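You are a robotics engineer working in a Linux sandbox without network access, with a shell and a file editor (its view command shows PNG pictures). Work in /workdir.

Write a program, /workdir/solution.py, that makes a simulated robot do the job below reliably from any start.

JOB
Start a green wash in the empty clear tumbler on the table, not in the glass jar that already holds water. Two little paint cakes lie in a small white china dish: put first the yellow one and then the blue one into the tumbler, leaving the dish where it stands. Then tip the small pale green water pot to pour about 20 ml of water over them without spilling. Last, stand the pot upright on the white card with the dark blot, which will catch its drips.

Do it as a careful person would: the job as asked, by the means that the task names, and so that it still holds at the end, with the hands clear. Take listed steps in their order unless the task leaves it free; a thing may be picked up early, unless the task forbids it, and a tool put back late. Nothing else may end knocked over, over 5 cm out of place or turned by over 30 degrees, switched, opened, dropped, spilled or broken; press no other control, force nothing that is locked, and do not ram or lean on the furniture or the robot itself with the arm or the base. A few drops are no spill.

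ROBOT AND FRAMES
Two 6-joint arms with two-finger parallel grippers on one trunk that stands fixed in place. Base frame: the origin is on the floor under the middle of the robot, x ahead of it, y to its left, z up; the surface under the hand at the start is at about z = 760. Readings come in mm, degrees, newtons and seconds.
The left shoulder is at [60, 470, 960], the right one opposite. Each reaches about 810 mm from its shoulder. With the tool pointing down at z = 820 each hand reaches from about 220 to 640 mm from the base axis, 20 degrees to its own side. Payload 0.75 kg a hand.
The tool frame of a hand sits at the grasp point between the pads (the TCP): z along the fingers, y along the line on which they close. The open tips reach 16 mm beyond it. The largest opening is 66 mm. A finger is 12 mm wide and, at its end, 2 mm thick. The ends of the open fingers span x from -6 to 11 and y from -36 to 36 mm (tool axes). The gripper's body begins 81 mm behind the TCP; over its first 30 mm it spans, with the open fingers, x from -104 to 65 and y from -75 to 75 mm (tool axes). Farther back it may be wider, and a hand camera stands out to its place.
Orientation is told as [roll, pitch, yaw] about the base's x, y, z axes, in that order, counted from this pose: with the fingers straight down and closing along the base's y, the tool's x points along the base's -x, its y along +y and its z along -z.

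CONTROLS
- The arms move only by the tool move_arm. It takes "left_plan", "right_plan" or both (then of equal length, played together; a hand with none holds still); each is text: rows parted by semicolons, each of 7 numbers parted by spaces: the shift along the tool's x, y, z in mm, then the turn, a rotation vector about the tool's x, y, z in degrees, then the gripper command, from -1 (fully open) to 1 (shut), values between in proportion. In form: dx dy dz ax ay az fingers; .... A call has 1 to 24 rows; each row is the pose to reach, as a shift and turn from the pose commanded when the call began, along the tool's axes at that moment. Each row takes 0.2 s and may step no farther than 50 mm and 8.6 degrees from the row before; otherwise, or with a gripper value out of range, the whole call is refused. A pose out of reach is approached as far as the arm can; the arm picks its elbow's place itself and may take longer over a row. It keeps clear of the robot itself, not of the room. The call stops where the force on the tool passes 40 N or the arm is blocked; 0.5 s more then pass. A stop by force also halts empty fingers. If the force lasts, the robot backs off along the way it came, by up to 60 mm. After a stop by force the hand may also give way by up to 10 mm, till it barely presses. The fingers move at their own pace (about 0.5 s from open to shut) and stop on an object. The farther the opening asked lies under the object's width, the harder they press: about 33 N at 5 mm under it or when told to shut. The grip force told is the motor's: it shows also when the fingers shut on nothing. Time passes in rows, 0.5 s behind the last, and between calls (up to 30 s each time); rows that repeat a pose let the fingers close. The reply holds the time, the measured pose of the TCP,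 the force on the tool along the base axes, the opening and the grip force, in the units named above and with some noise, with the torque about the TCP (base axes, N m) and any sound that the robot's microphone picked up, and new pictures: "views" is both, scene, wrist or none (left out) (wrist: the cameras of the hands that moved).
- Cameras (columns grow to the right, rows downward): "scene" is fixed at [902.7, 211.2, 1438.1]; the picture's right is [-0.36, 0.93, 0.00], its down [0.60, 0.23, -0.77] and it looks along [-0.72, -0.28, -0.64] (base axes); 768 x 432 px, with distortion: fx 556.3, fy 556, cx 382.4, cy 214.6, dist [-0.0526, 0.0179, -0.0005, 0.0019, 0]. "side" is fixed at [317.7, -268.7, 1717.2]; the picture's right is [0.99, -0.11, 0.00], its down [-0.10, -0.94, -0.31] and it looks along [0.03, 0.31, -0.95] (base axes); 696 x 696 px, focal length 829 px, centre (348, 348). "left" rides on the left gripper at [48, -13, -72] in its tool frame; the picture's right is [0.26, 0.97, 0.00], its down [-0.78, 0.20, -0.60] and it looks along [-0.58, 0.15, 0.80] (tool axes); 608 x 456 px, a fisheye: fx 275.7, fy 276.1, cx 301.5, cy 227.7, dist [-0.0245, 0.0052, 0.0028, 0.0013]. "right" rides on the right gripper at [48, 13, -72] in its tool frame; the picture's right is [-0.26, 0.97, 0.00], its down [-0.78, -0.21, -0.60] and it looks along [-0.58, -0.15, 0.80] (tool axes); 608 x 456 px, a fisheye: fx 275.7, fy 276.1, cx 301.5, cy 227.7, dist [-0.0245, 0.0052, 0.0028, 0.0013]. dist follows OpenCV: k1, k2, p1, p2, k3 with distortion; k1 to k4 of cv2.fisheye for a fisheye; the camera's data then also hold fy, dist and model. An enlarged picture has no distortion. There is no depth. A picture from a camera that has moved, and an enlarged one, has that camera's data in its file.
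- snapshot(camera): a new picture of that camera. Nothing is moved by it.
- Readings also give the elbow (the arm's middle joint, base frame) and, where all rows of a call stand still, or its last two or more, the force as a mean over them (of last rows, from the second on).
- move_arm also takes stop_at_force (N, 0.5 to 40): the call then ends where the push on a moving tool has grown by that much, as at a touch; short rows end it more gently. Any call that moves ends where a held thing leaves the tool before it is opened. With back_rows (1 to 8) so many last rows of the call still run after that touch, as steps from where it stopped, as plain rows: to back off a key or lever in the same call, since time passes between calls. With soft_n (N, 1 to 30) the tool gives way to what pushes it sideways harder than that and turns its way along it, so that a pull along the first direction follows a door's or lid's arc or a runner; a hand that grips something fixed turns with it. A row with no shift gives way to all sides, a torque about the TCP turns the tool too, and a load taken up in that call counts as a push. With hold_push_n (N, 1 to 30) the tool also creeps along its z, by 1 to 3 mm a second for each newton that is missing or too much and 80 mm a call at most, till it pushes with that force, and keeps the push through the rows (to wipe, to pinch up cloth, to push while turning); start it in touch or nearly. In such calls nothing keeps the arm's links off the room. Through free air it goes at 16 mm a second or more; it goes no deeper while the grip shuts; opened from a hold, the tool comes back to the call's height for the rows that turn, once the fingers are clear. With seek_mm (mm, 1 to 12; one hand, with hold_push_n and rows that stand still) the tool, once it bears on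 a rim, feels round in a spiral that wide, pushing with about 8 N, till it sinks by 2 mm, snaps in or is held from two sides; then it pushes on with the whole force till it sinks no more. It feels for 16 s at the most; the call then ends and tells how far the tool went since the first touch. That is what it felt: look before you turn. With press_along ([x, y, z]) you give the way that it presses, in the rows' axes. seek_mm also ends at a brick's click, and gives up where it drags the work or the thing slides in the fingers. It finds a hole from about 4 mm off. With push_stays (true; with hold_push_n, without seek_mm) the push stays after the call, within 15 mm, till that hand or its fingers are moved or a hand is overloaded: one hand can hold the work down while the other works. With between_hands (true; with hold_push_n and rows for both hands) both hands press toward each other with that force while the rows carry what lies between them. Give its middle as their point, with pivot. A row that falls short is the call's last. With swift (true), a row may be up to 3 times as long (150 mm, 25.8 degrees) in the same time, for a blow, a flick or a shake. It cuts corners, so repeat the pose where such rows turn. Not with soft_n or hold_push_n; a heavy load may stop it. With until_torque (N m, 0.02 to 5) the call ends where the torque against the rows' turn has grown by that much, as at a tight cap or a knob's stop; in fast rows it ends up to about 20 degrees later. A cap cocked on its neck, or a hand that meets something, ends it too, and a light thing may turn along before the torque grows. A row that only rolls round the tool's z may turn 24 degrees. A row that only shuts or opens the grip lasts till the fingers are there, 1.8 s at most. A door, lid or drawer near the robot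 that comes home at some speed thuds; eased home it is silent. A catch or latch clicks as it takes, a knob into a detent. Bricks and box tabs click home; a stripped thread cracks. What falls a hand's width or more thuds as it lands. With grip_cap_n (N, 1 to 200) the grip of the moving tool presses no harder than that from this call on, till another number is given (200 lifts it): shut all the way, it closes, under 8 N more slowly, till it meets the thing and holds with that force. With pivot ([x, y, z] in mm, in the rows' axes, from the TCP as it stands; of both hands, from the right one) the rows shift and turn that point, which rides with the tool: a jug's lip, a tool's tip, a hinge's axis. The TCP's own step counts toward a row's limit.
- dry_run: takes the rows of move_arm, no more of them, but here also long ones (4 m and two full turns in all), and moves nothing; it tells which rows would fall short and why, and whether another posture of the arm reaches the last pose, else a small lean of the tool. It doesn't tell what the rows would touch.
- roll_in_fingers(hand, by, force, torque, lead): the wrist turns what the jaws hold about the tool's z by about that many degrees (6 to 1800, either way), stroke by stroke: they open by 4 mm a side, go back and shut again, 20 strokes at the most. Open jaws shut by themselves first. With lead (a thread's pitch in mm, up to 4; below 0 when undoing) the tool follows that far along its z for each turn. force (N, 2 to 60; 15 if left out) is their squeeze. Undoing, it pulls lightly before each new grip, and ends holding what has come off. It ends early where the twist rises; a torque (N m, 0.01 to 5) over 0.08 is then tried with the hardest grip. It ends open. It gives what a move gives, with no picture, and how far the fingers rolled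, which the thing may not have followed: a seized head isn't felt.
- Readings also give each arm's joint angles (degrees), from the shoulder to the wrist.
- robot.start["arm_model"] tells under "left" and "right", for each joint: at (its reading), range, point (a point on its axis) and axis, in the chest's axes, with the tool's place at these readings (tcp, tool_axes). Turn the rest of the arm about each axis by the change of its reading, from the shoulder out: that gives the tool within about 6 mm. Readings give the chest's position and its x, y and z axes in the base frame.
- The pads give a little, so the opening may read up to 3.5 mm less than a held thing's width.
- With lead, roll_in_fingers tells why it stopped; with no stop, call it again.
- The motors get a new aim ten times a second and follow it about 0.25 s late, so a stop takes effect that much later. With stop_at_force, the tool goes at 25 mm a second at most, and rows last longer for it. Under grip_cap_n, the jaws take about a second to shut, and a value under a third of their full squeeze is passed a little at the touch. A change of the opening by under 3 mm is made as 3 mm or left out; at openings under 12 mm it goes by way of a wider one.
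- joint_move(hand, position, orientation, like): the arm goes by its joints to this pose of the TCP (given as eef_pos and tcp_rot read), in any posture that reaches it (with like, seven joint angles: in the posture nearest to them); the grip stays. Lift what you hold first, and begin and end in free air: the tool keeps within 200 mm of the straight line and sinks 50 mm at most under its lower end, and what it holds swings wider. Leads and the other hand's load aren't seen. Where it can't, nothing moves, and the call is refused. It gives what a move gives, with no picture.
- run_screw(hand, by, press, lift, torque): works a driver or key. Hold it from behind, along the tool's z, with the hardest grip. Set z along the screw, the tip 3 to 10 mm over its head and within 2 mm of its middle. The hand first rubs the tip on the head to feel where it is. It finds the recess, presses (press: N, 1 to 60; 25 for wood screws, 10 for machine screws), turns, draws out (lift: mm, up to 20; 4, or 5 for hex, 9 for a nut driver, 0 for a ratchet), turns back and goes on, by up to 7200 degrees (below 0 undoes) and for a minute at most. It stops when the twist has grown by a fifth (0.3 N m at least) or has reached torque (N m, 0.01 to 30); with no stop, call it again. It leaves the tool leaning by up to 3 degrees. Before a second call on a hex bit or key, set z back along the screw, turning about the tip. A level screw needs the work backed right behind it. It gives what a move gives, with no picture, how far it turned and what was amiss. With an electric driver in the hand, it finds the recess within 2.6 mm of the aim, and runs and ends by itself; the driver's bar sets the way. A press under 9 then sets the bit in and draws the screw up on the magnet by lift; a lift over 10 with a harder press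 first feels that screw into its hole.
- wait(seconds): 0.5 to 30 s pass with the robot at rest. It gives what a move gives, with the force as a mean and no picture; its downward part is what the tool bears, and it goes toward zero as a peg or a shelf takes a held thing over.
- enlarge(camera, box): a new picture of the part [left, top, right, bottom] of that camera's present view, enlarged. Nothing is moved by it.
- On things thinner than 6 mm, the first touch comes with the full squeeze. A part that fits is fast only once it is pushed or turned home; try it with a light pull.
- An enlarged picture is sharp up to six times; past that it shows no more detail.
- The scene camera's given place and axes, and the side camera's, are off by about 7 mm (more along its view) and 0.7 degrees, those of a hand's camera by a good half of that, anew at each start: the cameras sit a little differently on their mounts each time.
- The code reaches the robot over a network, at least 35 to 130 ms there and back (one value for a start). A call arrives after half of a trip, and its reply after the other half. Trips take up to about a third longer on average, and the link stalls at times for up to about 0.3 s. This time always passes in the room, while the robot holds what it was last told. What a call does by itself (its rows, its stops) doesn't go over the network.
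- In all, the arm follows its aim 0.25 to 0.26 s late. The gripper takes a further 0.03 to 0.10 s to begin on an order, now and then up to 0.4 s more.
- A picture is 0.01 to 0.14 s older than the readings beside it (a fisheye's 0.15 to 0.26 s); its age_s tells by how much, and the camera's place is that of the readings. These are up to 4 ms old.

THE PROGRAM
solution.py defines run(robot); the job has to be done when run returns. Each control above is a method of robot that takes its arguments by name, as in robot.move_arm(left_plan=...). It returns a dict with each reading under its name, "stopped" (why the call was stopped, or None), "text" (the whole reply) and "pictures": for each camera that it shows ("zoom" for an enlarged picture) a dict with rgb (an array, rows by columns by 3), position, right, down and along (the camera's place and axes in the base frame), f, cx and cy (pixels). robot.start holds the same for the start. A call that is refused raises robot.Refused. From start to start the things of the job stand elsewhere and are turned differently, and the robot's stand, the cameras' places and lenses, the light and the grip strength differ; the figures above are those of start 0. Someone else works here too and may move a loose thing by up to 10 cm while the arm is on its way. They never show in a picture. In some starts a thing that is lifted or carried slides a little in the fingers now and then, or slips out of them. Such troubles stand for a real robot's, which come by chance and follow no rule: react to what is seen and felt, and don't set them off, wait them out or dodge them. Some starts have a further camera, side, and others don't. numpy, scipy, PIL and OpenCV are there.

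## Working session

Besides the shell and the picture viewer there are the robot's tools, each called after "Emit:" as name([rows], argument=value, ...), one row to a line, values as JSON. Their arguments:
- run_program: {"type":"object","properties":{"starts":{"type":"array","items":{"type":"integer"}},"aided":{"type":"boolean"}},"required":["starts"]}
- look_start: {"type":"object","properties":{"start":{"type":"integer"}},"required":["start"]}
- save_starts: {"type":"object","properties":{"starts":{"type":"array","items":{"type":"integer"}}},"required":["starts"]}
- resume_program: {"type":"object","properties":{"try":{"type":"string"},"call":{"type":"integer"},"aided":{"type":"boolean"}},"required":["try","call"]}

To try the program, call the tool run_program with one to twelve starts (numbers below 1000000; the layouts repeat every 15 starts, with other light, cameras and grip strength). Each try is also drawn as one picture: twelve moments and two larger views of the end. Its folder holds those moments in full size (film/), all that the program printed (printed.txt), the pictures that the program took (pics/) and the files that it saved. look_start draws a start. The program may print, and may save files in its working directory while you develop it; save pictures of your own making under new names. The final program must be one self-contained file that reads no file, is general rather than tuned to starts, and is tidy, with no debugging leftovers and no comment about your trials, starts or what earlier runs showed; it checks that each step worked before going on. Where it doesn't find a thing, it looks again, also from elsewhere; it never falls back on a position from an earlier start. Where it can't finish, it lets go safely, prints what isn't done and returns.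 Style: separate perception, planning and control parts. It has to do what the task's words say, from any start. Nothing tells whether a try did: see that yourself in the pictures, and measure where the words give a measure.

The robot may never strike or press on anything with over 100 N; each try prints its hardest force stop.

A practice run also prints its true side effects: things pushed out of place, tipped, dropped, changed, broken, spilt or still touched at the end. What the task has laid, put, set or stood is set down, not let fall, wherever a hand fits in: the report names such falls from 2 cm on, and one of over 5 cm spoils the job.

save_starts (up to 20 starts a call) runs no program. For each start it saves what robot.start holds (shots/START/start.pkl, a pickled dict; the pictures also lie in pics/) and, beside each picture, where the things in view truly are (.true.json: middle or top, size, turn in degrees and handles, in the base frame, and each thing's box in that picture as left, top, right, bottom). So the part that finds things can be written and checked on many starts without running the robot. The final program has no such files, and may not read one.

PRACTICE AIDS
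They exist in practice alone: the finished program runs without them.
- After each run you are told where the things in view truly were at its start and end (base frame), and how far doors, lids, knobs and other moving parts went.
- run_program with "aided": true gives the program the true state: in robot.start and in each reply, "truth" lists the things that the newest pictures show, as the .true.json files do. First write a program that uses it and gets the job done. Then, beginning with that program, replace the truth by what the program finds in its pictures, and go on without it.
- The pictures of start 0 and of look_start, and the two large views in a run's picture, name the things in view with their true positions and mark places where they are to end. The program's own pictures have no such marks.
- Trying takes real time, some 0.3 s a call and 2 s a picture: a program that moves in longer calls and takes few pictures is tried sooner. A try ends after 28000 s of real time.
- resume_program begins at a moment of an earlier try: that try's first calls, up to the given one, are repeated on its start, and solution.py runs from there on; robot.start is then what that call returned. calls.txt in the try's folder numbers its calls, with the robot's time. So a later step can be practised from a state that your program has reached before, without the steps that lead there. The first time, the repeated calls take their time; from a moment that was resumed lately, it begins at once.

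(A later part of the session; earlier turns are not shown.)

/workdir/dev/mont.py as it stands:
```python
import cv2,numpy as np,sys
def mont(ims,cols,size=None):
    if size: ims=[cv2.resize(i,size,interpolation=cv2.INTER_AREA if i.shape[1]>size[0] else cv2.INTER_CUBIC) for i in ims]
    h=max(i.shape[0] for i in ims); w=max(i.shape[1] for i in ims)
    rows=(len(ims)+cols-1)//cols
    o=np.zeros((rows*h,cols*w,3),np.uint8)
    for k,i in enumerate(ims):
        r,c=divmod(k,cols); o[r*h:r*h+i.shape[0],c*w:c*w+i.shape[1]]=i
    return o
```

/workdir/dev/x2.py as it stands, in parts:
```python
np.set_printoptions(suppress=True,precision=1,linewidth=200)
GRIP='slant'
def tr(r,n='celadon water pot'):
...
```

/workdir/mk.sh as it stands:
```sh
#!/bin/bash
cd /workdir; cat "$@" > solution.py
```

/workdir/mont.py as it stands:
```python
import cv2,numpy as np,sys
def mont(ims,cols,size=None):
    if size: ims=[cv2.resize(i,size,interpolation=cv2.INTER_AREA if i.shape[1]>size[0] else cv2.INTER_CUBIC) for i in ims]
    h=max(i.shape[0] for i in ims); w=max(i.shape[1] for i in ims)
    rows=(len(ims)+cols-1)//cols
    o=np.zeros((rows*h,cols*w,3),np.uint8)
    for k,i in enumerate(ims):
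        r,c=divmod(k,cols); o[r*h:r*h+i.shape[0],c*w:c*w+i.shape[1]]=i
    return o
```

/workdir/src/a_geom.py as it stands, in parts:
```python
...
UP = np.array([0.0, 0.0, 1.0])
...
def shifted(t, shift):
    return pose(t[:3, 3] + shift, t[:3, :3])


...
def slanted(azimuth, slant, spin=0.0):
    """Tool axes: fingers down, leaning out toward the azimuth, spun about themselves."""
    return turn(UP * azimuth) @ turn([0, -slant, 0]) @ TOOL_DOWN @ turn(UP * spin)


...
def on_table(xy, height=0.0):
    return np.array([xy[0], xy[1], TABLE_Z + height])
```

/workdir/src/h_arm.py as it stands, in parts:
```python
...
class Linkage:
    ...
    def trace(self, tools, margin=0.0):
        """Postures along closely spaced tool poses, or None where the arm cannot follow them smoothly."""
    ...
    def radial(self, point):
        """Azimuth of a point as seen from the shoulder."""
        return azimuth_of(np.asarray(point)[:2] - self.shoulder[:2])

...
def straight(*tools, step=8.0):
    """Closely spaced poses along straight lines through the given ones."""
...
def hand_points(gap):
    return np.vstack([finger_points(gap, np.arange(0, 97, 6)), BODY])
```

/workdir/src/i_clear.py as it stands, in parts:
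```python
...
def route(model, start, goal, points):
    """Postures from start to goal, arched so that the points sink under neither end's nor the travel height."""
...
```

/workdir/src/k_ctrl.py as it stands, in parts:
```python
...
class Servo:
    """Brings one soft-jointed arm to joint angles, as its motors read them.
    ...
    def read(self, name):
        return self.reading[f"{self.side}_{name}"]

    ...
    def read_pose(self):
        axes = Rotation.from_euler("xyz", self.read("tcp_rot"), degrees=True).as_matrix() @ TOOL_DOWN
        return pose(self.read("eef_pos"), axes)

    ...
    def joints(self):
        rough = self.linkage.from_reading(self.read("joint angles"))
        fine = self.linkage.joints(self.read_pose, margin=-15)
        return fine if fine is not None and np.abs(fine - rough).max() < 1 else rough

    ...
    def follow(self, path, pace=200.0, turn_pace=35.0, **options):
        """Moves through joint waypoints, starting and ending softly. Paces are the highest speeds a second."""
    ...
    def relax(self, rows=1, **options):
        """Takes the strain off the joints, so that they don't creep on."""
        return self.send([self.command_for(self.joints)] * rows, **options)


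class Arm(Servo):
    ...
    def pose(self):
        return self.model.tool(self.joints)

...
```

```bash
cd /workdir; cat src/o_pot.py src/p_run.py dev/dbg.py dev/load.py
```

```text
# ======================================================================================
# The job: the pot
# ======================================================================================

DOSE, DOSE_SLACK = 20.0, 1.5
POT_GRIP = 200.0


class Pot:
    """Pours from the pot and stands it on the card."""

    def __init__(self, bench):
        self.bench = bench
        self.water_at_first = self.water = None

    @property
    def poured(self):
        return self.water_at_first - self.water

    def measure_standing(self):
        """Measures the standing pot in the hand's last view. Returns its pose and an enlarged view of it."""
        def fit(near):
            zoom = self.bench.arm.enlarge(on_table(near, 35), 45)
            pot, support = fit_pot(zoom, pose(on_table(near)), standing=True)
            return (pot[:2, 3], pot, zoom) if support > 0.4 else None

        return self.bench.measure("pot", fit)

    def measure_held(self):
        """Measures how the pot sits in the fingers. Returns its pose and an enlarged view of it."""
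        bench, arm = self.bench, self.bench.arm
        bench.check_held()
        tool = arm.view.pose @ inverse(arm.mount)
        zoom = arm.enlarge(apply(tool @ arm.held, UP * 50), 32)
        pot, support = fit_pot(zoom, tool @ arm.held)
        if support < 0.3:
            raise Trouble("the pot is not made out in the fingers")
        self.hold(inverse(tool) @ pot)
        return pot, zoom

    def hold(self, held):
        self.bench.take("pot", held, apply(held, POT_POINTS))

    def gauge(self):
        """Reads how much water the standing pot holds."""
        bench = self.bench
        for back in (50, 75, 30):
            bench.hover(bench.places["pot"], back)
            bench.look(everywhere=back == 50)
            pot, zoom = self.measure_standing()
            level = water_level(zoom, pot)
            if level is not None:
                self.water = water_below(level)
                self.water_at_first = self.water_at_first or self.water
                return
        raise Trouble("the water in the pot is not seen")

    def plan(self, to_pour):
        """Chooses the arm. Returns the pot's pose on its tool and the azimuth from which it takes the pot."""
        bench = self.bench
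        plans = [(plan, arm) for arm in bench.arms if (plan := plan_pot_grip(arm.model, bench.places, to_pour))]
        if not plans:
            raise Trouble("no arm can reach the pot and all that it is needed for")
        (_, held, azimuth), arm = min(plans, key=lambda pair: pair[0][0])
        bench.use(arm)
        return held, azimuth

    def pick(self, to_pour):
        bench = self.bench
        self.plan(to_pour)
        if to_pour:
            self.gauge()
        held, azimuth = self.plan(to_pour)
        arm = bench.arm

        def grip(above):
            return standing_tool(held, on_table(bench.places["pot"], above), azimuth)

        arm.travel(arm.model.joints(grip(TRAVEL_Z - TABLE_Z), margin=-4))
        for above in (45, 0):
            bench.check(everywhere=above > 0)
            self.measure_standing()
            arm.glide(grip(above), pace=70)
        arm.settle(grip(0), 1.5)
        if abs(arm.shut(POT_GRIP) - POT_WIDTH + 1.5) > 3.5:
            arm.open()
            raise Trouble("the fingers missed the pot")
        self.hold(held)
        arm.rise()

    def swing(self, options, goal):
        """Carries the pot, upright, to the best of the options and returns it, or hands it back to the table."""
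        bench, arm = self.bench, self.bench.arm
        views = bench.look()
        self.measure_held()
        choice = next_option(arm.model, arm.held, arm.joints, options())
        if choice is None:
            bench.set_down(views + bench.room.fixed_views())
            raise Trouble(f"the {goal} is out of reach with this grip")
        arm.travel(choice[2])
        return choice[1]

    def tip(self, style, end, turn_pace):
        arm = self.bench.arm
        start = tilt_of(arm.pose @ arm.held)
        tilts = np.linspace(start, end, int(abs(end - start) / 4) + 2)[1:]
        arm.glide(*pouring_tools(arm.held, self.bench.places["tumbler"], style, tilts), pace=60, turn_pace=turn_pace)

    def pour_once(self, leave):
        """Tips the held pot over the tumbler till so much water is left in it, and reads what is left."""
        bench, arm = self.bench, self.bench.arm
        style = self.swing(lambda: pouring_options(arm.model, arm.held, bench.places), "tumbler")
        bench.check(everywhere=True)
        bench.measure_tumbler()
        self.measure_held()
        ready, full = tilt_that_leaves(self.water) - 12, min(tilt_that_leaves(leave), MOST_TILT)
        self.tip(style, ready, 25)
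        try:
            bench.check()
            bench.measure_tumbler()
            self.measure_held()
            self.tip(style, full, 10)
            self.water = leave
            bench.robot.wait(seconds=2)
            arm.look()
            self.measure_held()
        finally:
            if arm.holding:
                self.tip(style, 0, 25)
        arm.look()
        pot, zoom = self.measure_held()
        level = water_level(zoom, pot)
        if level is not None:
            self.water = water_below(level, tilt_of(pot))

    def pour(self):
        if self.bench.in_hand is None:
            self.pick(to_pour=True)
        leave = self.water_at_first - DOSE
        for _ in range(3):
            if self.poured < DOSE - DOSE_SLACK:
                self.pour_once(leave)
                leave -= DOSE - self.poured

    def measure_card(self, views):
        xy, angle, support = fit_card(views, self.bench.places["card"])
        if support < 0.5:
            raise Unseen("card")
        self.bench.places["card"] = xy
        return angle

    def stand(self):
        """Stands the held pot in the middle of the card."""
        bench, arm = self.bench, self.bench.arm

        def middle():
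            return on_table(bench.places["card"], CARD_THICKNESS)

        azimuth = self.swing(lambda: standing_options(arm.model, arm.held, middle(), bench.places), "card")
        for height in (25, 0):
            self.measure_card(bench.check(everywhere=True))
            self.measure_held()
            rest = standing_tool(arm.held, middle(), azimuth)
            if height:
                arm.glide(shifted(rest, UP * height), pace=70)
        arm.lower(rest)
        bench.let_go(FULL_GAP)
        arm.rise()

    def put_on_card(self):
        bench = self.bench
        if bench.in_hand is None and self.on_card():
            return
        if bench.in_hand is None:
            self.pick(to_pour=False)
        self.stand()
        if not self.on_card():
            raise Trouble("the pot does not stand well on the card")

    def on_card(self):
        bench = self.bench
        bench.hover(bench.places["pot"], 50)
        views = bench.look(everywhere=True)
        self.measure_standing()
        angle = self.measure_card(views)
        offset = (bench.places["pot"] - bench.places["card"]) @ about_z(angle)[:2, :2]
        return np.all(np.abs(offset) < CARD_SIZE / 2 - 25)


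# ======================================================================================
# The job: all of it
# ======================================================================================

def run(robot):
    bench = Bench(robot)
    cakes, pot = Cakes(bench), Pot(bench)
    steps = {"find the things": bench.survey,
             "put the yellow cake into the tumbler": lambda: cakes.put_in("yellow"),
             "put the blue cake into the tumbler": lambda: cakes.put_in("blue"),
             "pour the water": pot.pour,
             "stand the pot on the card": pot.put_on_card,
             "take the hands away": bench.withdraw}
    for number, step in enumerate(steps.values()):
        try:
            bench.attempt(step)
        except (Trouble, robot.Refused) as trouble:
            print(f"Not done: {'; '.join(list(steps)[number:])} ({trouble}).")
            try:
                bench.attempt(bench.withdraw)
            except (Trouble, robot.Refused) as trouble:
                print(f"The hand could not be taken away ({trouble}).")
            return
    print(f"Done: both cakes and about {pot.poured:.0f} ml of water are in the tumbler, and the pot is on the card.")

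import pickle,time,traceback
np.set_printoptions(suppress=True,precision=2,linewidth=200)
LOG=[];MOVES=[];NOTES=[];STAGE=['']
def keep(tag,view,**k):
    d=dict(view.__dict__); d['hidden']=None if view.hidden is None else np.packbits(view.hidden); LOG.append(dict(tag=tag,view=d,stage=STAGE[0],n=len(MOVES),**k))
def say(*a): NOTES.append(f'[{len(MOVES)}/{len(LOG)}] '+' '.join(str(np.round(x,2)) if isinstance(x,(float,np.floating,np.ndarray)) else str(x) for x in a))
def wrap(owner,name,after):
    g=globals(); f=getattr(owner,name) if owner else g[name]
    def w(*a,**k):
        r=f(*a,**k); after(r,*a,**k); return r
    setattr(owner,name,w) if owner else g.__setitem__(name,w)
_send=Servo.send
def _logged(self,commands,**o):
    b=self.joints; c0=self.command.copy(); t0=self.reading['clock']; r=_send(self,commands,**o)
    MOVES.append(dict(side=self.side,stage=STAGE[0],before=b,c0=c0,cmds=np.array(commands),after=self.joints,t0=t0,t=self.reading['clock'],stopped=self.reading['stopped'],F=self.read('wrist_force'),gap=self.read('finger_gap'),pose=self.pose,text=self.reading['text'],truth=self.reading.get('truth')))
    if self.reading['stopped']: say('STOP',self.reading['stopped'])
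    for line in self.reading['text'].split('\n'):
        if 'sound' in line or 'hear' in line: say('SOUND',line[:150])
    return r
Servo.send=_logged
wrap(Arm,'look',lambda r,a:(keep('look',r,side=a.side,located=a.located,tool=a.pose,truth=a.reading.get('truth')),a.table is not None and not a.located and say('NOT LOCATED',getattr(r,'info',0))))
wrap(Arm,'enlarge',lambda r,a,*x:keep('zoom',r,side=a.side))
wrap(Room,'fixed_views',lambda r,*x:[keep('fixed',v) for v in r])
wrap(Room,'find',lambda r,room,*v:say('find',r,room.places))
wrap(Room,'rescale',lambda r,room,v,rad:say('rescale',rad))
wrap(Arm,'shut',lambda r,a,f:say('shut',r,'tips',apply(a.pose,TIP_MIDDLE)))
wrap(Arm,'open',lambda r,a,*g:say('open',a.read('finger_gap'),'tips',apply(a.pose,TIP_MIDDLE)))
wrap(Arm,'glide',lambda r,a,*t,**k:say('glide',apply(t[-1],TIP_MIDDLE),'miss',apply(a.pose,TIP_MIDDLE)-apply(t[-1],TIP_MIDDLE),pose_gap(a.pose,t[-1])[1],'F',a.read('wrist_force')))
wrap(None,'fit_rim',lambda r,v,e,*x:say('rim',e.__name__,*r))
wrap(None,'fit_card',lambda r,*x:say('card',*r))
wrap(None,'fit_pot',lambda r,v,g,**k:say('pot',r[0][:3,3],'tilt',tilt_of(r[0]),'sup',r[1],'from guess',(inverse(g)@r[0])[:3,3],angle_between(g[:3,2],r[0][:3,2])))
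wrap(None,'water_level',lambda r,v,p:say('level',r,v.info,r and water_below(r)))
wrap(None,'fit_cake',lambda r,v,c,*x:say('cake',c,None if r is None else f'{r[:3,3]} long {r[:3,0]} up {r[:3,2]}',getattr(v[0],'info',0)))
wrap(None,'paint_within',lambda r,v,c,*x:say('paint',c,r))
wrap(None,'plan_cake_grip',lambda r,*x:say('plan grip',apply(r[0],TIP_MIDDLE),'x',r[0][:3,0],'z',r[0][:3,2],r[1]))
wrap(None,'plan_release',lambda r,*x:say('plan release',apply(r,TIP_MIDDLE),'x',r[:3,0],'z',r[:3,2]))
wrap(Bench,'recover',lambda r,*x:say('RECOVERED'))
_att=Bench.attempt
def _attempt(self,step):
    STAGE[0]=step.__name__; say('=====',STAGE[0],'clock',self.arm.reading['clock'],'cpu',time.process_time()); return _att(self,step)
Bench.attempt=_attempt
wrap(None,'plan_set_down',lambda r,*x:say('plan set down',*[apply(t,TIP_MIDDLE) for t in r]))
wrap(None,'cake_spots',lambda r,v,c,n:say('spots',c,r))
wrap(Pot,'tip',lambda r,p,st,e,tp:say('tip',st,'to',e,'got',tilt_of(p.bench.arm.pose@p.bench.arm.held),'lip',lip_of(p.bench.arm.pose@p.bench.arm.held)[0],'clock',p.bench.arm.reading['clock']))
wrap(Pot,'pour_once',lambda r,p,l:say('POURED',p.poured,'left',p.water,'wanted',l))
_ref=Room.refresh
def _refresh(self,views):
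    b=dict(self.places); _ref(self,views)
    for n in b:
        if np.any(b[n]!=self.places[n]): say('MOVED',n,b[n],self.places[n])
Room.refresh=_refresh
_init=Trouble.__init__
def _ti(self,*a): _init(self,*a); say('TROUBLE',*a)
Trouble.__init__=_ti
def dump(**k):
    pickle.dump((LOG,dict(k,moves=MOVES)),open('log.pkl','wb')); open('notes.txt','w').write('\n'.join(NOTES)+'\n')
_run=run
def run(robot):
    try: _run(robot)
    finally: dump()
import sys,time,pickle,glob,os
sys.path.insert(0,'/workdir/dev')
from mont import mont
for _f in sorted(glob.glob('/workdir/src/*.py')): exec(compile(open(_f).read(),_f,'exec'))
np.set_printoptions(suppress=True,precision=2,linewidth=200)
STARTS=[0,3,7,12,14,19,20,26]
def rpose(r,h): return pose(r[h+'_eef_pos'],Rotation.from_euler('xyz',r[h+'_tcp_rot'],degrees=True).as_matrix()@TOOL_DOWN)
def getlog(s):
    L=pickle.load(open(f'/workdir/runs/007_start{s}/log.pkl','rb'))
    for l in L: l['v']=View(l['pic'])
    return L
def located(s):
    f=f'/workdir/v/loc{s}.pkl'; L=getlog(s)
    if not os.path.exists(f):
        for l in L:
            if not l['zoom']: l['v'].balance()
        t=time.time()
        hands=[[l['v'] for l in L if l['cam']==h and l['tag'] in('survey','start')][::-1] for h in('left','right')]
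        M,placed=map_table([l['v'] for l in L if l['tag']=='clear'],hands); print(s,'map',len(placed),'of',6+sum(l['tag']=='clear' for l in L),round(time.time()-t,1))
        for k,l in enumerate(L):
            v=l['v']
            if l['tag'].endswith('w'):
                ref=hands[l['cam']=='right'][0]; v.pose=v.told@inverse(ref.told)@ref.pose
                t=time.time();ok=M.locate(v); ok or print('   ',l['tag'],ok,getattr(v,'info',0),round(time.time()-t,1))
            if l['zoom']: p=L[k-1]['v']; v.pose=p.pose@inverse(p.told)@v.told; v.gain=p.gain
        pickle.dump([(l['v'].pose,l['v'].gain) for l in L],open(f,'wb'))
    for l,(p,g) in zip(L,pickle.load(open(f,'rb'))): l['v'].pose=p; l['v'].gain=g
    return L
def gettruth(s): return {t['name']:t for t in pickle.load(open(f'/workdir/runs/007_start{s}/log.pkl','rb'))[0]['read']['truth']}
from plot import plot
def runlog(run,s):
    LOG,k=pickle.load(open(glob.glob(f'/workdir/runs/{run:03d}_start{s}/log.pkl')[0],'rb'))
    for l in LOG:
        v=View.__new__(View); v.__dict__.update(l['view']); l['v']=v
        if v.hidden is not None and v.hidden.ndim==1: v.hidden=np.unpackbits(v.hidden)[:v.rgb.shape[0]*v.rgb.shape[1]].reshape(v.rgb.shape[:2])>0
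    return LOG,k
def show(ims,cols,size=None): cv2.imwrite('/workdir/v/a.png',mont(ims,cols,size)[...,::-1])
```

```bash
cd /workdir; sed -i "s/^GRIP='slant'/GRIP='lip'/" dev/x2.py; ./mk.sh src/[a-k]_*.py dev/x2.py; cat runs/027*/printed.txt | cut -c1-300; ls runs/027_start14; cat runs/027_start14/calls.txt | cut -c1-150 | tail -20
```

```text
46.2>46.2 dz0 t0 | 46.4>46.0 dz1 t1 | 46.2>46.2 dz-0 t0 | 46.4>46.4 dz0 t1 | 45.8>45.8 dz-0 t0
46.1>46.1 dz0 t0 | 46.1>46.1 dz2 t0 | 46.1>46.1 dz0 t0 | 46.1>46.1 dz0 t0 | 46.2>46.2 dz0 t1
46.1>46.1 dz-0 t1 | 46.0>46.0 dz1 t0 | 46.3>46.3 dz1 t1 | 46.1>46.1 dz0 t1 | 45.9>45.9 dz1 t1
46.5>46.4 dz2 t1 | 46.2>46.0 dz-3 t1 | 46.2>0.0 dz-117 t90 OUT lift h113
46.2>46.2 dz0 t1 | 46.2>46.2 dz1 t1 | 46.4>46.4 dz1 t1 | 46.4>46.4 dz1 t1 | 46.2>46.2 dz1 t0
46.2>0.0 dz-106 t90 OUT lift h101
47.3>47.1 dz2 t3 | 47.3>47.1 dz1 t1 | 47.1>47.1 dz2 t1 | 46.6>46.6 dz1 t1 | 46.6>46.4 dz1 t1
46.2>46.2 dz1 t1 | 46.2>46.2 dz1 t0 | 46.2>46.2 dz0 t0 | 46.2>46.2 dz1 t0 | 46.2>46.2 dz0 t1
calls.txt
film
film.png
pics
printed.txt
solution.py
6 15.0 s move_arm
7 15.9 s move_arm
8 19.3 s move_arm
9 20.6 s move_arm
10 22.2 s move_arm
11 23.0 s move_arm
12 25.0 s move_arm
13 26.8 s move_arm
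14 29.4 s move_arm
15 30.9 s move_arm
16 32.5 s move_arm
17 33.3 s move_arm
18 36.7 s move_arm
19 38.1 s move_arm
20 39.7 s move_arm
21 40.4 s move_arm
22 42.4 s move_arm
23 44.2 s move_arm
24 46.8 s move_arm
25 47.6 s move_arm
```

Emit:
run_program(starts=[14,20,26], aided=true)

```text
start 14: the program ran to its end; ended at 92 s after 51 calls; force stops 0; side effects: none; picture: runs/028_start14/film.png
truly, at the start (base frame, mm): lemon yellow cake middle [370.0, 151.0, 768.0], turned -90.0 degrees; spare rinsing glass middle [337.0, 39.0, 806.0], turned -178.0 degrees; cobalt blue cake middle [380.0, 140.0, 776.0], turned -92.0 degrees; celadon water pot middle [418.0, -74.0, 787.0], turned 123.0 degrees; blotted card middle [284.0, -89.0, 761.0], turned -21.0 degrees; china tinting dish middle [375.0, 150.0, 772.0], turned -90.0 degrees; quill pen middle [534.0, 189.0, 763.0], turned -91.0 degrees; brown pencil stub middle [546.0, 183.0, 762.0], turned -92.0 degrees; fine red brush middle [559.0, 189.0, 761.0], turned -91.0 degrees; dip pen middle [575.0, 178.0, 764.0], turned -90.0 degrees
truly, at the end (base frame, mm): lemon yellow cake middle [370.0, 151.0, 768.0], turned -90.0 degrees; spare rinsing glass middle [337.0, 39.0, 806.0], turned -178.0 degrees; cobalt blue cake middle [380.0, 140.0, 776.0], turned -92.0 degrees; celadon water pot middle [420.0, -77.0, 787.0], turned 124.0 degrees; blotted card middle [284.0, -89.0, 761.0], turned -21.0 degrees; trial card middle [584.0, -185.0, 761.0], turned -94.0 degrees; china tinting dish middle [375.0, 150.0, 772.0], turned -90.0 degrees; slate inkstone middle [669.0, -35.0, 770.0], turned -90.0 degrees; gilt ink stick middle [624.0, 104.0, 764.0], turned -90.0 degrees; brown pencil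 stub middle [546.0, 183.0, 762.0], turned -92.0 degrees; quill pen middle [534.0, 189.0, 763.0], turned -91.0 degrees; fine red brush middle [559.0, 189.0, 761.0], turned -91.0 degrees; dip pen middle [575.0, 178.0, 764.0], turned -90.0 degrees; soapstone seal middle [739.0, -160.0, 794.0], turned -82.0 degrees; gamboge lump middle [636.0, 170.0, 776.0], turned -90.0 degrees; slant palette middle [626.0, 183.0, 772.0], turned -90.0 degrees
truly, parts that move: embosser lever turns from 0 (shut) to 50 (open) degrees: -0 at the start, -0 to -0 on the way, -0 at the end
39.0>38.6 dz0 t3 | 38.4>38.4 dz1 t4 | 38.6>39.0 dz-1 t4 | 38.4>38.4 dz0 t3 | 38.4>38.4 dz1 t3

start 20: the program ran to its end; ended at 85 s after 48 calls; force stops 0; side effects: none; picture: runs/028_start20/film.png
truly, at the start (base frame, mm): lemon yellow cake middle [420.0, 201.0, 768.0], turned -90.0 degrees; spare rinsing glass middle [493.0, 3.0, 806.0], turned -166.0 degrees; cobalt blue cake middle [431.0, 190.0, 776.0], turned -92.0 degrees; celadon water pot middle [488.0, -94.0, 787.0], turned -113.0 degrees; blotted card middle [371.0, -165.0, 761.0], turned -111.0 degrees; china tinting dish middle [425.0, 200.0, 772.0], turned -90.0 degrees
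truly, at the end (base frame, mm): lemon yellow cake middle [420.0, 201.0, 768.0], turned -90.0 degrees; spare rinsing glass middle [493.0, 3.0, 806.0], turned -166.0 degrees; cobalt blue cake middle [431.0, 190.0, 776.0], turned -92.0 degrees; celadon water pot middle [460.0, -55.0, 787.0], turned -105.0 degrees; blotted card middle [371.0, -165.0, 761.0], turned -111.0 degrees; trial card middle [624.0, -135.0, 761.0], turned -94.0 degrees; china tinting dish middle [425.0, 200.0, 772.0], turned -90.0 degrees; slate inkstone middle [709.0, 15.0, 770.0], turned -90.0 degrees; gilt ink stick middle [674.0, 153.0, 764.0], turned -90.0 degrees; brown pencil stub middle [596.0, 233.0, 762.0], turned -92.0 degrees; quill pen middle [584.0, 239.0, 763.0], turned -91.0 degrees; soapstone seal middle [779.0, -110.0, 794.0], turned -82.0 degrees; fine red brush middle [609.0, 239.0, 761.0], turned -91.0 degrees; dip pen middle [625.0, 228.0, 764.0], turned -90.0 degrees; small presentation card middle [714.0, -260.0, 761.0], turned -84.0 degrees; slant palette middle [676.0, 233.0, 772.0], turned -90.0 degrees
truly, parts that move: embosser lever turns from 0 (shut) to 50 (open) degrees: -0 at the start, -0 to -0 on the way, -0 at the end; embossing die slides from 0 (shut) to 12 (open) mm: 0 at the start, 0 to 0 on the way, 0 at the end
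39.6>0.0 dz-75 t0 OUT lift h71 | 38.9>38.5 dz0 t2 | 38.9>38.9 dz1 t3 | 39.2>38.5 dz2 t6 | 38.9>38.9 dz1 t3

start 26: the program ran to its end; ended at 92 s after 51 calls; force stops 0; side effects: none; picture: runs/028_start26/film.png
truly, at the start (base frame, mm): lemon yellow cake middle [470.0, 151.0, 768.0], turned -90.0 degrees; spare rinsing glass middle [487.0, -1.0, 806.0], turned 67.0 degrees; cobalt blue cake middle [480.0, 140.0, 776.0], turned -92.0 degrees; celadon water pot middle [542.0, -132.0, 787.0], turned -138.0 degrees; blotted card middle [399.0, -224.0, 761.0], turned 3.0 degrees; china tinting dish middle [475.0, 150.0, 772.0], turned -90.0 degrees
truly, at the end (base frame, mm): lemon yellow cake middle [470.0, 151.0, 768.0], turned -90.0 degrees; spare rinsing glass middle [487.0, -1.0, 806.0], turned 67.0 degrees; cobalt blue cake middle [480.0, 140.0, 776.0], turned -92.0 degrees; celadon water pot middle [536.0, -120.0, 787.0], turned -144.0 degrees; blotted card middle [399.0, -224.0, 761.0], turned 3.0 degrees; trial card middle [691.0, -185.0, 761.0], turned -94.0 degrees; supply drawer middle [532.0, -150.0, 665.0], slid to 0.0 (shut 0.0, open 320.0); slate inkstone middle [776.0, -35.0, 770.0], turned -90.0 degrees; china tinting dish middle [475.0, 150.0, 772.0], turned -90.0 degrees; gilt ink stick middle [724.0, 104.0, 764.0], turned -90.0 degrees; soapstone seal middle [846.0, -160.0, 794.0], turned -82.0 degrees; right ribbon tab middle [728.0, 116.0, 763.0], turned to -1.0 degrees (shut 0.0, open 50.0); small presentation card middle [781.0, -310.0, 761.0], turned -84.0 degrees; brown pencil stub middle [646.0, 183.0, 762.0], turned -92.0 degrees; quill pen middle [634.0, 189.0, 763.0], turned -91.0 degrees; fine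 red brush middle [659.0, 189.0, 761.0], turned -91.0 degrees
truly, parts that move: supply drawer slides from 0 (shut) to 320 (open) mm: 0 at the start, 0 to 0 on the way, 0 at the end; right ribbon tab turns from 0 (shut) to 50 (open) degrees: -1 at the start, -1 to -1 on the way, -1 at the end; embosser lever turns from 0 (shut) to 50 (open) degrees: -0 at the start, -0 to -0 on the way, -0 at the end; embossing die slides from 0 (shut) to 12 (open) mm: 0 at the start, 0 to 0 on the way, 0 at the end
39.5>39.3 dz-0 t1 | 39.1>38.6 dz-1 t4 | 38.6>38.6 dz0 t1 | 38.4>38.4 dz0 t1 | 38.6>38.6 dz1 t1
```

View /workdir/runs/027_start20/film.png

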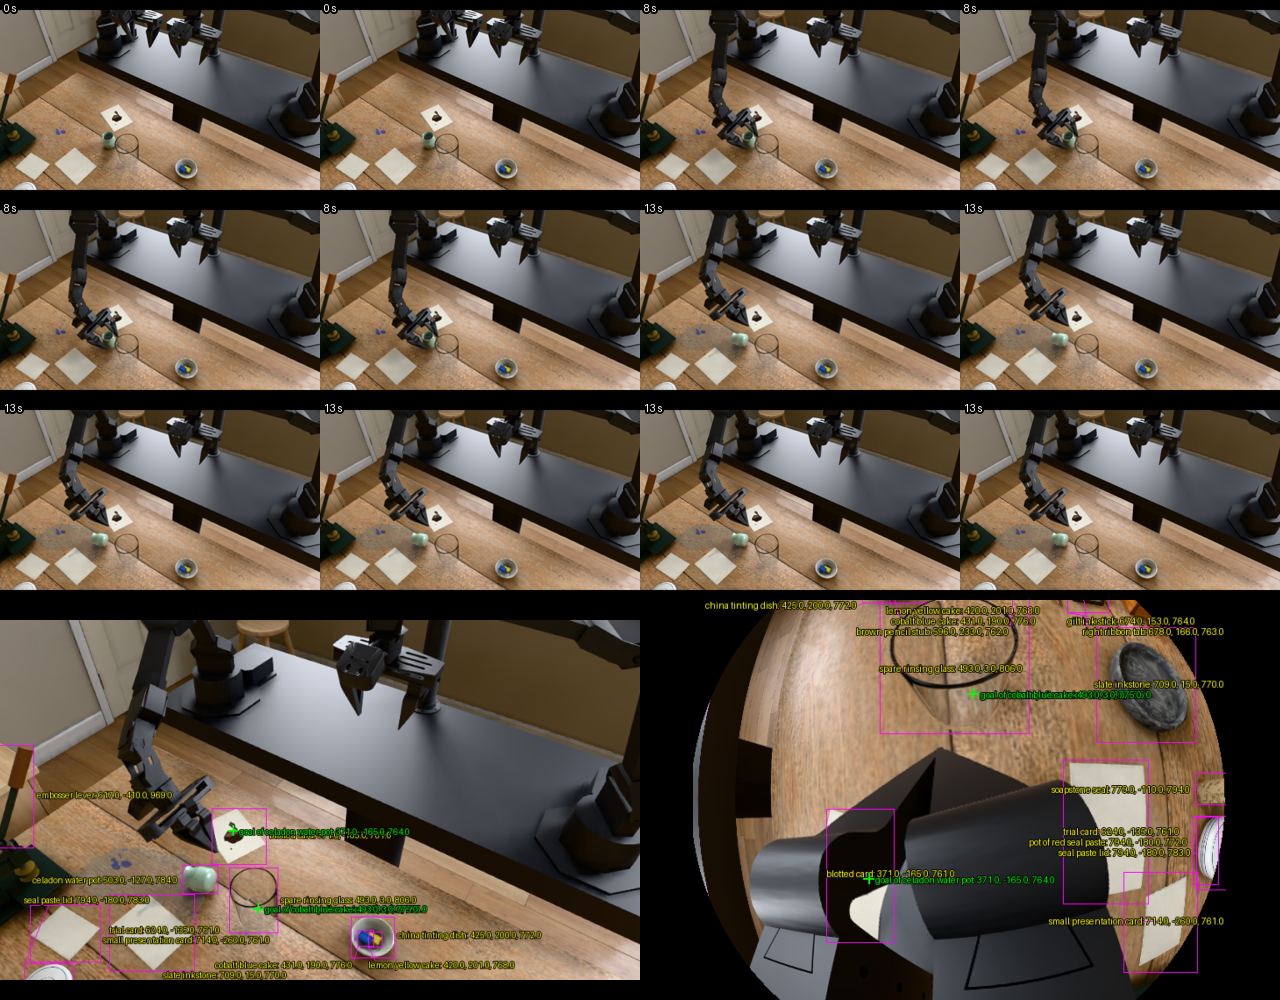

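```bash
cd /workdir; ls runs | tr '\n' ' '; for r in runs/017* runs/021* runs/023* runs/018* runs/019* runs/020* runs/022*; do echo $r; cut -c1-250 $r/printed.txt | head -8; done
```

```text
002_start0 003_start0 004_start0 005_start0 005_start1 005_start8 006_start0 006_start1 007_start0 007_start12 007_start14 007_start19 007_start20 007_start26 007_start3 007_start7 008_start0 008_start7 009_start0 010_start0 011_start0 012_start0 013_start0 013_start7 014_start0 015_start0 016_start0 017_start0 018_start0 019_start0 020_start0 021_start0 022_start0 023_start0 024_start0 025_start0 026_start0 027_start0 027_start1 027_start12 027_start14 027_start19 027_start20 027_start7 027_start8 028_start14 028_start20 028_start26 runs/017_start0
['stopped', 'text', 'clock', 'left_eef_pos', 'left_tcp_rot', 'left_wrist_force', 'left_mean force', 'left_ft_torque', 'left_finger_gap', 'left_gripper_force', 'left_joint angles', 'left_elbow', 'right_eef_pos', 'right_tcp_rot', 'right_wrist_force', '
[{'name': 'celadon water pot', 'centre': [466.0, -134.0, 791.0], 'size': [48.0, 47.0, 55.0], 'yaw': 165.0, 'tilt': 1, 'foot_top_z': [763.0, 818.0]}]
412.3 [470.9, -139.1, 794.0] 46.0 33.2 [{'centre': [466.0, -134.0, 791.0], 'size': [48.0, 47.0, 55.0], 'tilt': 1}] None
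413.5 [471.7, -139.1, 808.0] 46.0 32.8 [{'centre': [467.0, -133.0, 805.0], 'size': [48.0, 47.0, 55.0], 'tilt': 1}] None
414.7 [470.8, -139.3, 822.3] 46.0 33.3 [{'centre': [466.0, -134.0, 819.0], 'size': [48.0, 47.0, 55.0], 'tilt': 1}] None
415.9 [469.9, -139.6, 836.2] 46.0 33.1 [{'centre': [466.0, -134.0, 833.0], 'size': [48.0, 47.0, 55.0], 'tilt': 1}] None
417.1 [468.8, -140.4, 850.3] 46.0 32.6 [{'centre': [465.0, -135.0, 847.0], 'size': [48.0, 47.0, 55.0], 'tilt': 1}] None
419.0 [468.1, -139.6, 867.7] 0.0 25.7 [{'centre': [469.0, -125.0, 787.0], 'size': [48.0, 47.0, 55.0], 'tilt': 0}] stopped in row 3 (right hand): the held thing left the tool; the commanded pose is now the measured one
runs/021_start0
0 clock 414.9 h 118 gap 0.0 pot-tcp [  28.2  -13.2 -125.3] 90 stopped in row 10 (right hand): the held thing left the tool; the commanded pose is now the measured one
runs/023_start0
410.0 [ 474.8 -136.6  782.6]
up clock 413.6 h 116 gap 0.0 pot-tcp [ -19.9  -26.6 -112.1] 90 stopped in row 9 (right hand): the held thing left the tool; the commanded pose is now the measured one
runs/018_start0
412.7 [471.1, -139.1, 833.4] 46.0 33.2 [([467.0, -134.0, 830.0], 1)] None
424.1 [469.0, -140.1, 835.2] 46.0 33.4 [([465.0, -135.0, 832.0], 1)] None
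424.9 [468.5, -140.2, 837.7] 46.0 33.1 [([464.0, -135.0, 834.0], 1)] None
425.7 [468.4, -140.3, 842.9] 46.0 32.6 [([464.0, -135.0, 839.0], 1)] None
426.5 [468.0, -140.7, 846.0] 46.0 33.0 [([464.0, -135.0, 843.0], 1)] None
427.3 [468.6, -140.4, 849.7] 46.0 33.4 [([464.0, -135.0, 846.0], 1)] None
428.1 [468.3, -140.4, 853.7] 46.0 33.2 [([464.0, -135.0, 850.0], 1)] None
428.9 [468.3, -140.5, 857.8] 46.0 33.9 [([464.0, -135.0, 854.0], 1)] None
runs/019_start0
412.3 [470.9, -139.1, 794.0] 46.0 33.2 [([466.0, -134.0, 791.0], 1)] None
413.5 [471.7, -139.1, 808.3] 46.0 32.8 [([467.0, -133.0, 805.0], 1)] None
414.7 [470.8, -139.3, 821.8] 46.0 33.3 [([466.0, -134.0, 818.0], 1)] None
415.9 [470.0, -139.6, 836.3] 46.0 33.1 [([466.0, -134.0, 833.0], 1)] None
417.1 [468.7, -140.5, 849.7] 46.0 32.6 [([465.0, -135.0, 846.0], 1)] None
417.9 [468.1, -140.7, 853.3] 46.0 33.0 [([464.0, -135.0, 850.0], 1)] None
418.7 [468.0, -140.5, 857.7] 46.0 33.4 [([464.0, -135.0, 854.0], 1)] None
419.5 [467.9, -140.5, 861.7] 46.0 33.2 [([464.0, -135.0, 858.0], 1)] None
runs/020_start0
8 40 5 clock 428.9 h 9.0 gap 46.0 pot-tcp [-4.6  6.1 -3.1] 0 None True
40 70 5 clock 446.9 h 41.19999999999993 gap 46.0 pot-tcp [-3.9  4.9 -6.3] 3 None True
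60 120 9 clock 484.0 h 60.799999999999955 gap 46.0 pot-tcp [-4.   4.6 -7.9] 6 None True
runs/022_start0
gap 46.2 [-5.8  3.8  6.6] 1
0 clock 420.1 h 114 gap 46.2 pot-tcp [-3.5  4.5  6.1] 1 None
   regrip [-8.2  5.   6.7]
1 clock 432.2 h 116 gap 46.2 pot-tcp [-3.6  4.8  6.8] 0 None
   regrip [-6.3  3.3  5. ]
2 clock 444.4 h 116 gap 46.2 pot-tcp [-4.   2.8  5.5] 0 None
   regrip [-5.8  2.7  5.5]
3 clock 456.6 h 114 gap 46.2 pot-tcp [-3.6  3.2  7.2] 0 None
```

```bash
cd /workdir; cat > dev/x3.py <<'E'
np.set_printoptions(suppress=True,precision=1,linewidth=200)
SLANT,HEIGHT=15,30
def tr(r,n='celadon water pot'):
    return [t for t in r.get('truth',[]) if t['name']==n][0]
def run(robot):
    p=np.array(tr(robot.start)['centre'],float); p[2]=760
    side='right' if p[1]<100 else 'left'
    s=Servo(robot,side); L=s.linkage; out=[]
    def go(*t,pace=100): return s.follow(L.trace(straight(s.read_pose,*t),margin=-4),pace,30)
    def where():
        s.relax(rows=1,views='wrist'); t=tr(s.reading); return np.array(t['centre']),t['tilt']
    def grip(p):
        p=on_table(p[:2],3)
        return pose(p+UP*HEIGHT,slanted(L.radial(p),SLANT,0))
    t0=grip(p); s.follow(route(L,s.joints,L.joints(shifted(t0,UP*100),-4),hand_points(66)),230,40)
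    for k in range(5):
        go(t0,pace=70); s.gap=0; s.relax(rows=6); g=s.read('finger_gap'); q0,_=where()
        ok=go(shifted(t0,UP*118)); h=s.read_pose[2,3]-t0[2,3]
        if ok:
            s.gap=66; s.relax(rows=6)
        q,tilt=where()
        out.append('%.1f %s h%.0f -> %s t%d'%(g,'released' if ok else 'SLIP',h,(q-q0)[:2],tilt))
        if tilt>15: break
        s.gap=66; s.relax(rows=4); t0=grip(q); go(shifted(t0,UP*70))
    print(' | '.join(out))
E
./mk.sh src/[a-k]_*.py dev/x3.py
```

```text
(no output)
```

Emit:
run_program(starts=[20,14], aided=true)

```text
start 20: the program ran to its end; ended at 14 s after 7 calls; force stops 0; side effects: dropper jug tipped; spilled 30 ml or g; dropper jug was dropped, not set down; something was spilt; picture: runs/029_start20/film.png
truly, at the start (base frame, mm): lemon yellow cake middle [420.0, 201.0, 768.0], turned -90.0 degrees; spare rinsing glass middle [493.0, 3.0, 806.0], turned -166.0 degrees; cobalt blue cake middle [431.0, 190.0, 776.0], turned -92.0 degrees; celadon water pot middle [488.0, -94.0, 787.0], turned -113.0 degrees; blotted card middle [371.0, -165.0, 761.0], turned -111.0 degrees; china tinting dish middle [425.0, 200.0, 772.0], turned -90.0 degrees
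truly, at the end (base frame, mm): lemon yellow cake middle [420.0, 201.0, 768.0], turned -90.0 degrees; spare rinsing glass middle [493.0, 3.0, 806.0], turned -166.0 degrees; cobalt blue cake middle [431.0, 190.0, 776.0], turned -92.0 degrees; celadon water pot middle [532.0, -88.0, 784.0], turned -90.0 degrees; blotted card middle [371.0, -165.0, 761.0], turned -111.0 degrees; trial card middle [624.0, -135.0, 761.0], turned -94.0 degrees; slate inkstone middle [709.0, 15.0, 770.0], turned -90.0 degrees; soapstone seal middle [779.0, -110.0, 794.0], turned -82.0 degrees; china tinting dish middle [425.0, 200.0, 772.0], turned -90.0 degrees; small presentation card middle [714.0, -260.0, 761.0], turned -84.0 degrees; gilt ink stick middle [674.0, 153.0, 764.0], turned -90.0 degrees; seal paste lid middle [794.0, -180.0, 783.0], turned -90.0 degrees; pot of red seal paste middle [794.0, -180.0, 772.0], turned -90.0 degrees; embosser lever middle [617.0, -410.0, 969.0], turned to -0.0 degrees (shut 0.0, open 50.0); brown pencil stub middle [596.0, 233.0, 762.0], turned -92.0 degrees; quill pen middle [584.0, 239.0, 763.0], turned -91.0 degrees
truly, parts that move: embosser lever turns from 0 (shut) to 50 (open) degrees: -0 at the start, -0 to -0 on the way, -0 at the end
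46.2 released h113 -> [51. -1.] t90

start 14: the program ran to its end; ended at 53 s after 31 calls; force stops 0; side effects: dropper jug tipped; spilled 27 ml or g; dropper jug was dropped, not set down; something was spilt; picture: runs/029_start14/film.png
truly, at the start (base frame, mm): lemon yellow cake middle [370.0, 151.0, 768.0], turned -90.0 degrees; spare rinsing glass middle [337.0, 39.0, 806.0], turned -178.0 degrees; cobalt blue cake middle [380.0, 140.0, 776.0], turned -92.0 degrees; celadon water pot middle [418.0, -74.0, 787.0], turned 123.0 degrees; blotted card middle [284.0, -89.0, 761.0], turned -21.0 degrees; china tinting dish middle [375.0, 150.0, 772.0], turned -90.0 degrees; quill pen middle [534.0, 189.0, 763.0], turned -91.0 degrees; brown pencil stub middle [546.0, 183.0, 762.0], turned -92.0 degrees; fine red brush middle [559.0, 189.0, 761.0], turned -91.0 degrees; dip pen middle [575.0, 178.0, 764.0], turned -90.0 degrees
truly, at the end (base frame, mm): lemon yellow cake middle [370.0, 151.0, 768.0], turned -90.0 degrees; spare rinsing glass middle [337.0, 39.0, 806.0], turned -178.0 degrees; cobalt blue cake middle [380.0, 140.0, 776.0], turned -92.0 degrees; celadon water pot middle [384.0, -49.0, 784.0], turned 61.0 degrees; blotted card middle [284.0, -89.0, 761.0], turned -21.0 degrees; trial card middle [584.0, -185.0, 761.0], turned -94.0 degrees; china tinting dish middle [375.0, 150.0, 772.0], turned -90.0 degrees; slate inkstone middle [669.0, -35.0, 770.0], turned -90.0 degrees; gilt ink stick middle [624.0, 104.0, 764.0], turned -90.0 degrees; brown pencil stub middle [546.0, 183.0, 762.0], turned -92.0 degrees; quill pen middle [534.0, 189.0, 763.0], turned -91.0 degrees; fine red brush middle [559.0, 189.0,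 761.0], turned -91.0 degrees; dip pen middle [575.0, 178.0, 764.0], turned -90.0 degrees; soapstone seal middle [739.0, -160.0, 794.0], turned -82.0 degrees; gamboge lump middle [636.0, 170.0, 776.0], turned -90.0 degrees; slant palette middle [626.0, 183.0, 772.0], turned -90.0 degrees
46.2 released h115 -> [-3.  3.] t0 | 46.2 released h117 -> [0. 3.] t0 | 46.4 released h117 -> [0. 5.] t0 | 46.4 released h117 -> [-43.  25.] t90
```

```bash
cd /workdir; grep -n "open\|plan release\|=====" runs/016_start0/notes.txt | cut -c1-170 | head -50; cat v/mv.py; cat v/m.py
```

```text
1:[0/0] ===== survey clock 0.0 cpu 0.59
3:[10/4] ===== <lambda> clock 20.6 cpu 28.79
26:[32/16] open 36.8 tips [475.82 146.45 762.24]
27:[34/16] open 65.8 tips [476.87 145.58 879.83]
41:[48/25] open 24.0 tips [420.26 197.79 776.46]
43:[51/25] open 65.8 tips [422.52 196.29 881.86]
61:[67/34] open 24.0 tips [422.96 196.48 775.75]
63:[70/34] open 66.0 tips [423.92 196.48 880.25]
78:[83/43] open 24.0 tips [421.69 197.57 774.93]
80:[86/43] open 66.0 tips [423.24 196.67 880.43]
96:[100/52] open 23.6 tips [422.55 195.83 776.84]
98:[103/52] open 65.8 tips [423.05 195.66 880.45]
114:[117/61] plan release [488.93 -14.53 816.26] x [-0.64  0.72 -0.26] z [ 0.17 -0.19 -0.97]
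116:[119/64] plan release [488.8  -14.32 816.26] x [-0.64  0.72 -0.26] z [ 0.17 -0.19 -0.97]
121:[124/65] open 20.8 tips [488.26 -14.37 816.2 ]
123:[127/65] open 66.0 tips [479.92  -4.65 883.  ]
126:[129/67] ===== <lambda> clock 303.7 cpu 92.91
140:[147/79] plan release [488.93 -14.32 816.26] x [-0.64  0.72 -0.26] z [ 0.17 -0.19 -0.97]
142:[150/82] plan release [488.79 -14.35 816.26] x [-0.64  0.72 -0.26] z [ 0.17 -0.19 -0.97]
150:[158/83] open 20.6 tips [487.58 -12.93 812.47]
152:[161/83] open 65.6 tips [480.54  -3.52 880.07]
155:[163/85] ===== pour clock 375.6 cpu 108.73
165:[176/95] open 0.0 tips [ 470.   -124.47  896.61]
166:[177/95] open 66.0 tips [ 469.36 -124.9   896.16]
172:[182/100] open 66.0 tips [ 432.05 -165.91  880.96]
177:[186/105] open 66.0 tips [ 397.77 -179.71  879.66]
183:[205/118] open 66.0 tips [ 393.05 -177.56  877.56]
188:[209/123] open 66.0 tips [ 394.27 -176.5   879.06]
194:[228/136] open 66.0 tips [ 394.39 -176.64  877.84]
199:[232/141] open 66.0 tips [ 395.42 -177.84  879.24]
205:[249/154] ===== withdraw clock 610.0 cpu 171.36
206:[251/154] open 66.0 tips [ 392.44 -177.99  876.31]
exec(open('/workdir/dev/load.py').read())
run,s=int(sys.argv[1]),int(sys.argv[2]); L,k=runlog(run,s)
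for i in range(int(sys.argv[3]),int(sys.argv[4])):
    m=k['moves'][i]; print(i+1,m['side'][0],'t %.1f'%m['t'],len(m['cmds']),'gap',m['gap'],'F',m['F'],'tcp',m['pose'][:3,3],'q',m['after'].round(0),m['stopped'] or '')
    if len(sys.argv)>5: print(m['text'])
exec(open('/workdir/dev/load.py').read())
run,s=int(sys.argv[1]),int(sys.argv[2]); L,k=runlog(run,s)
idx=[int(a) for a in sys.argv[4:]]
show([L[i]['v'].rgb for i in idx],int(sys.argv[3]),(608,456) if L[idx[0]]['tag']!='zoom' else (456,456))
print([(i,L[i]['tag']) for i in idx])
```

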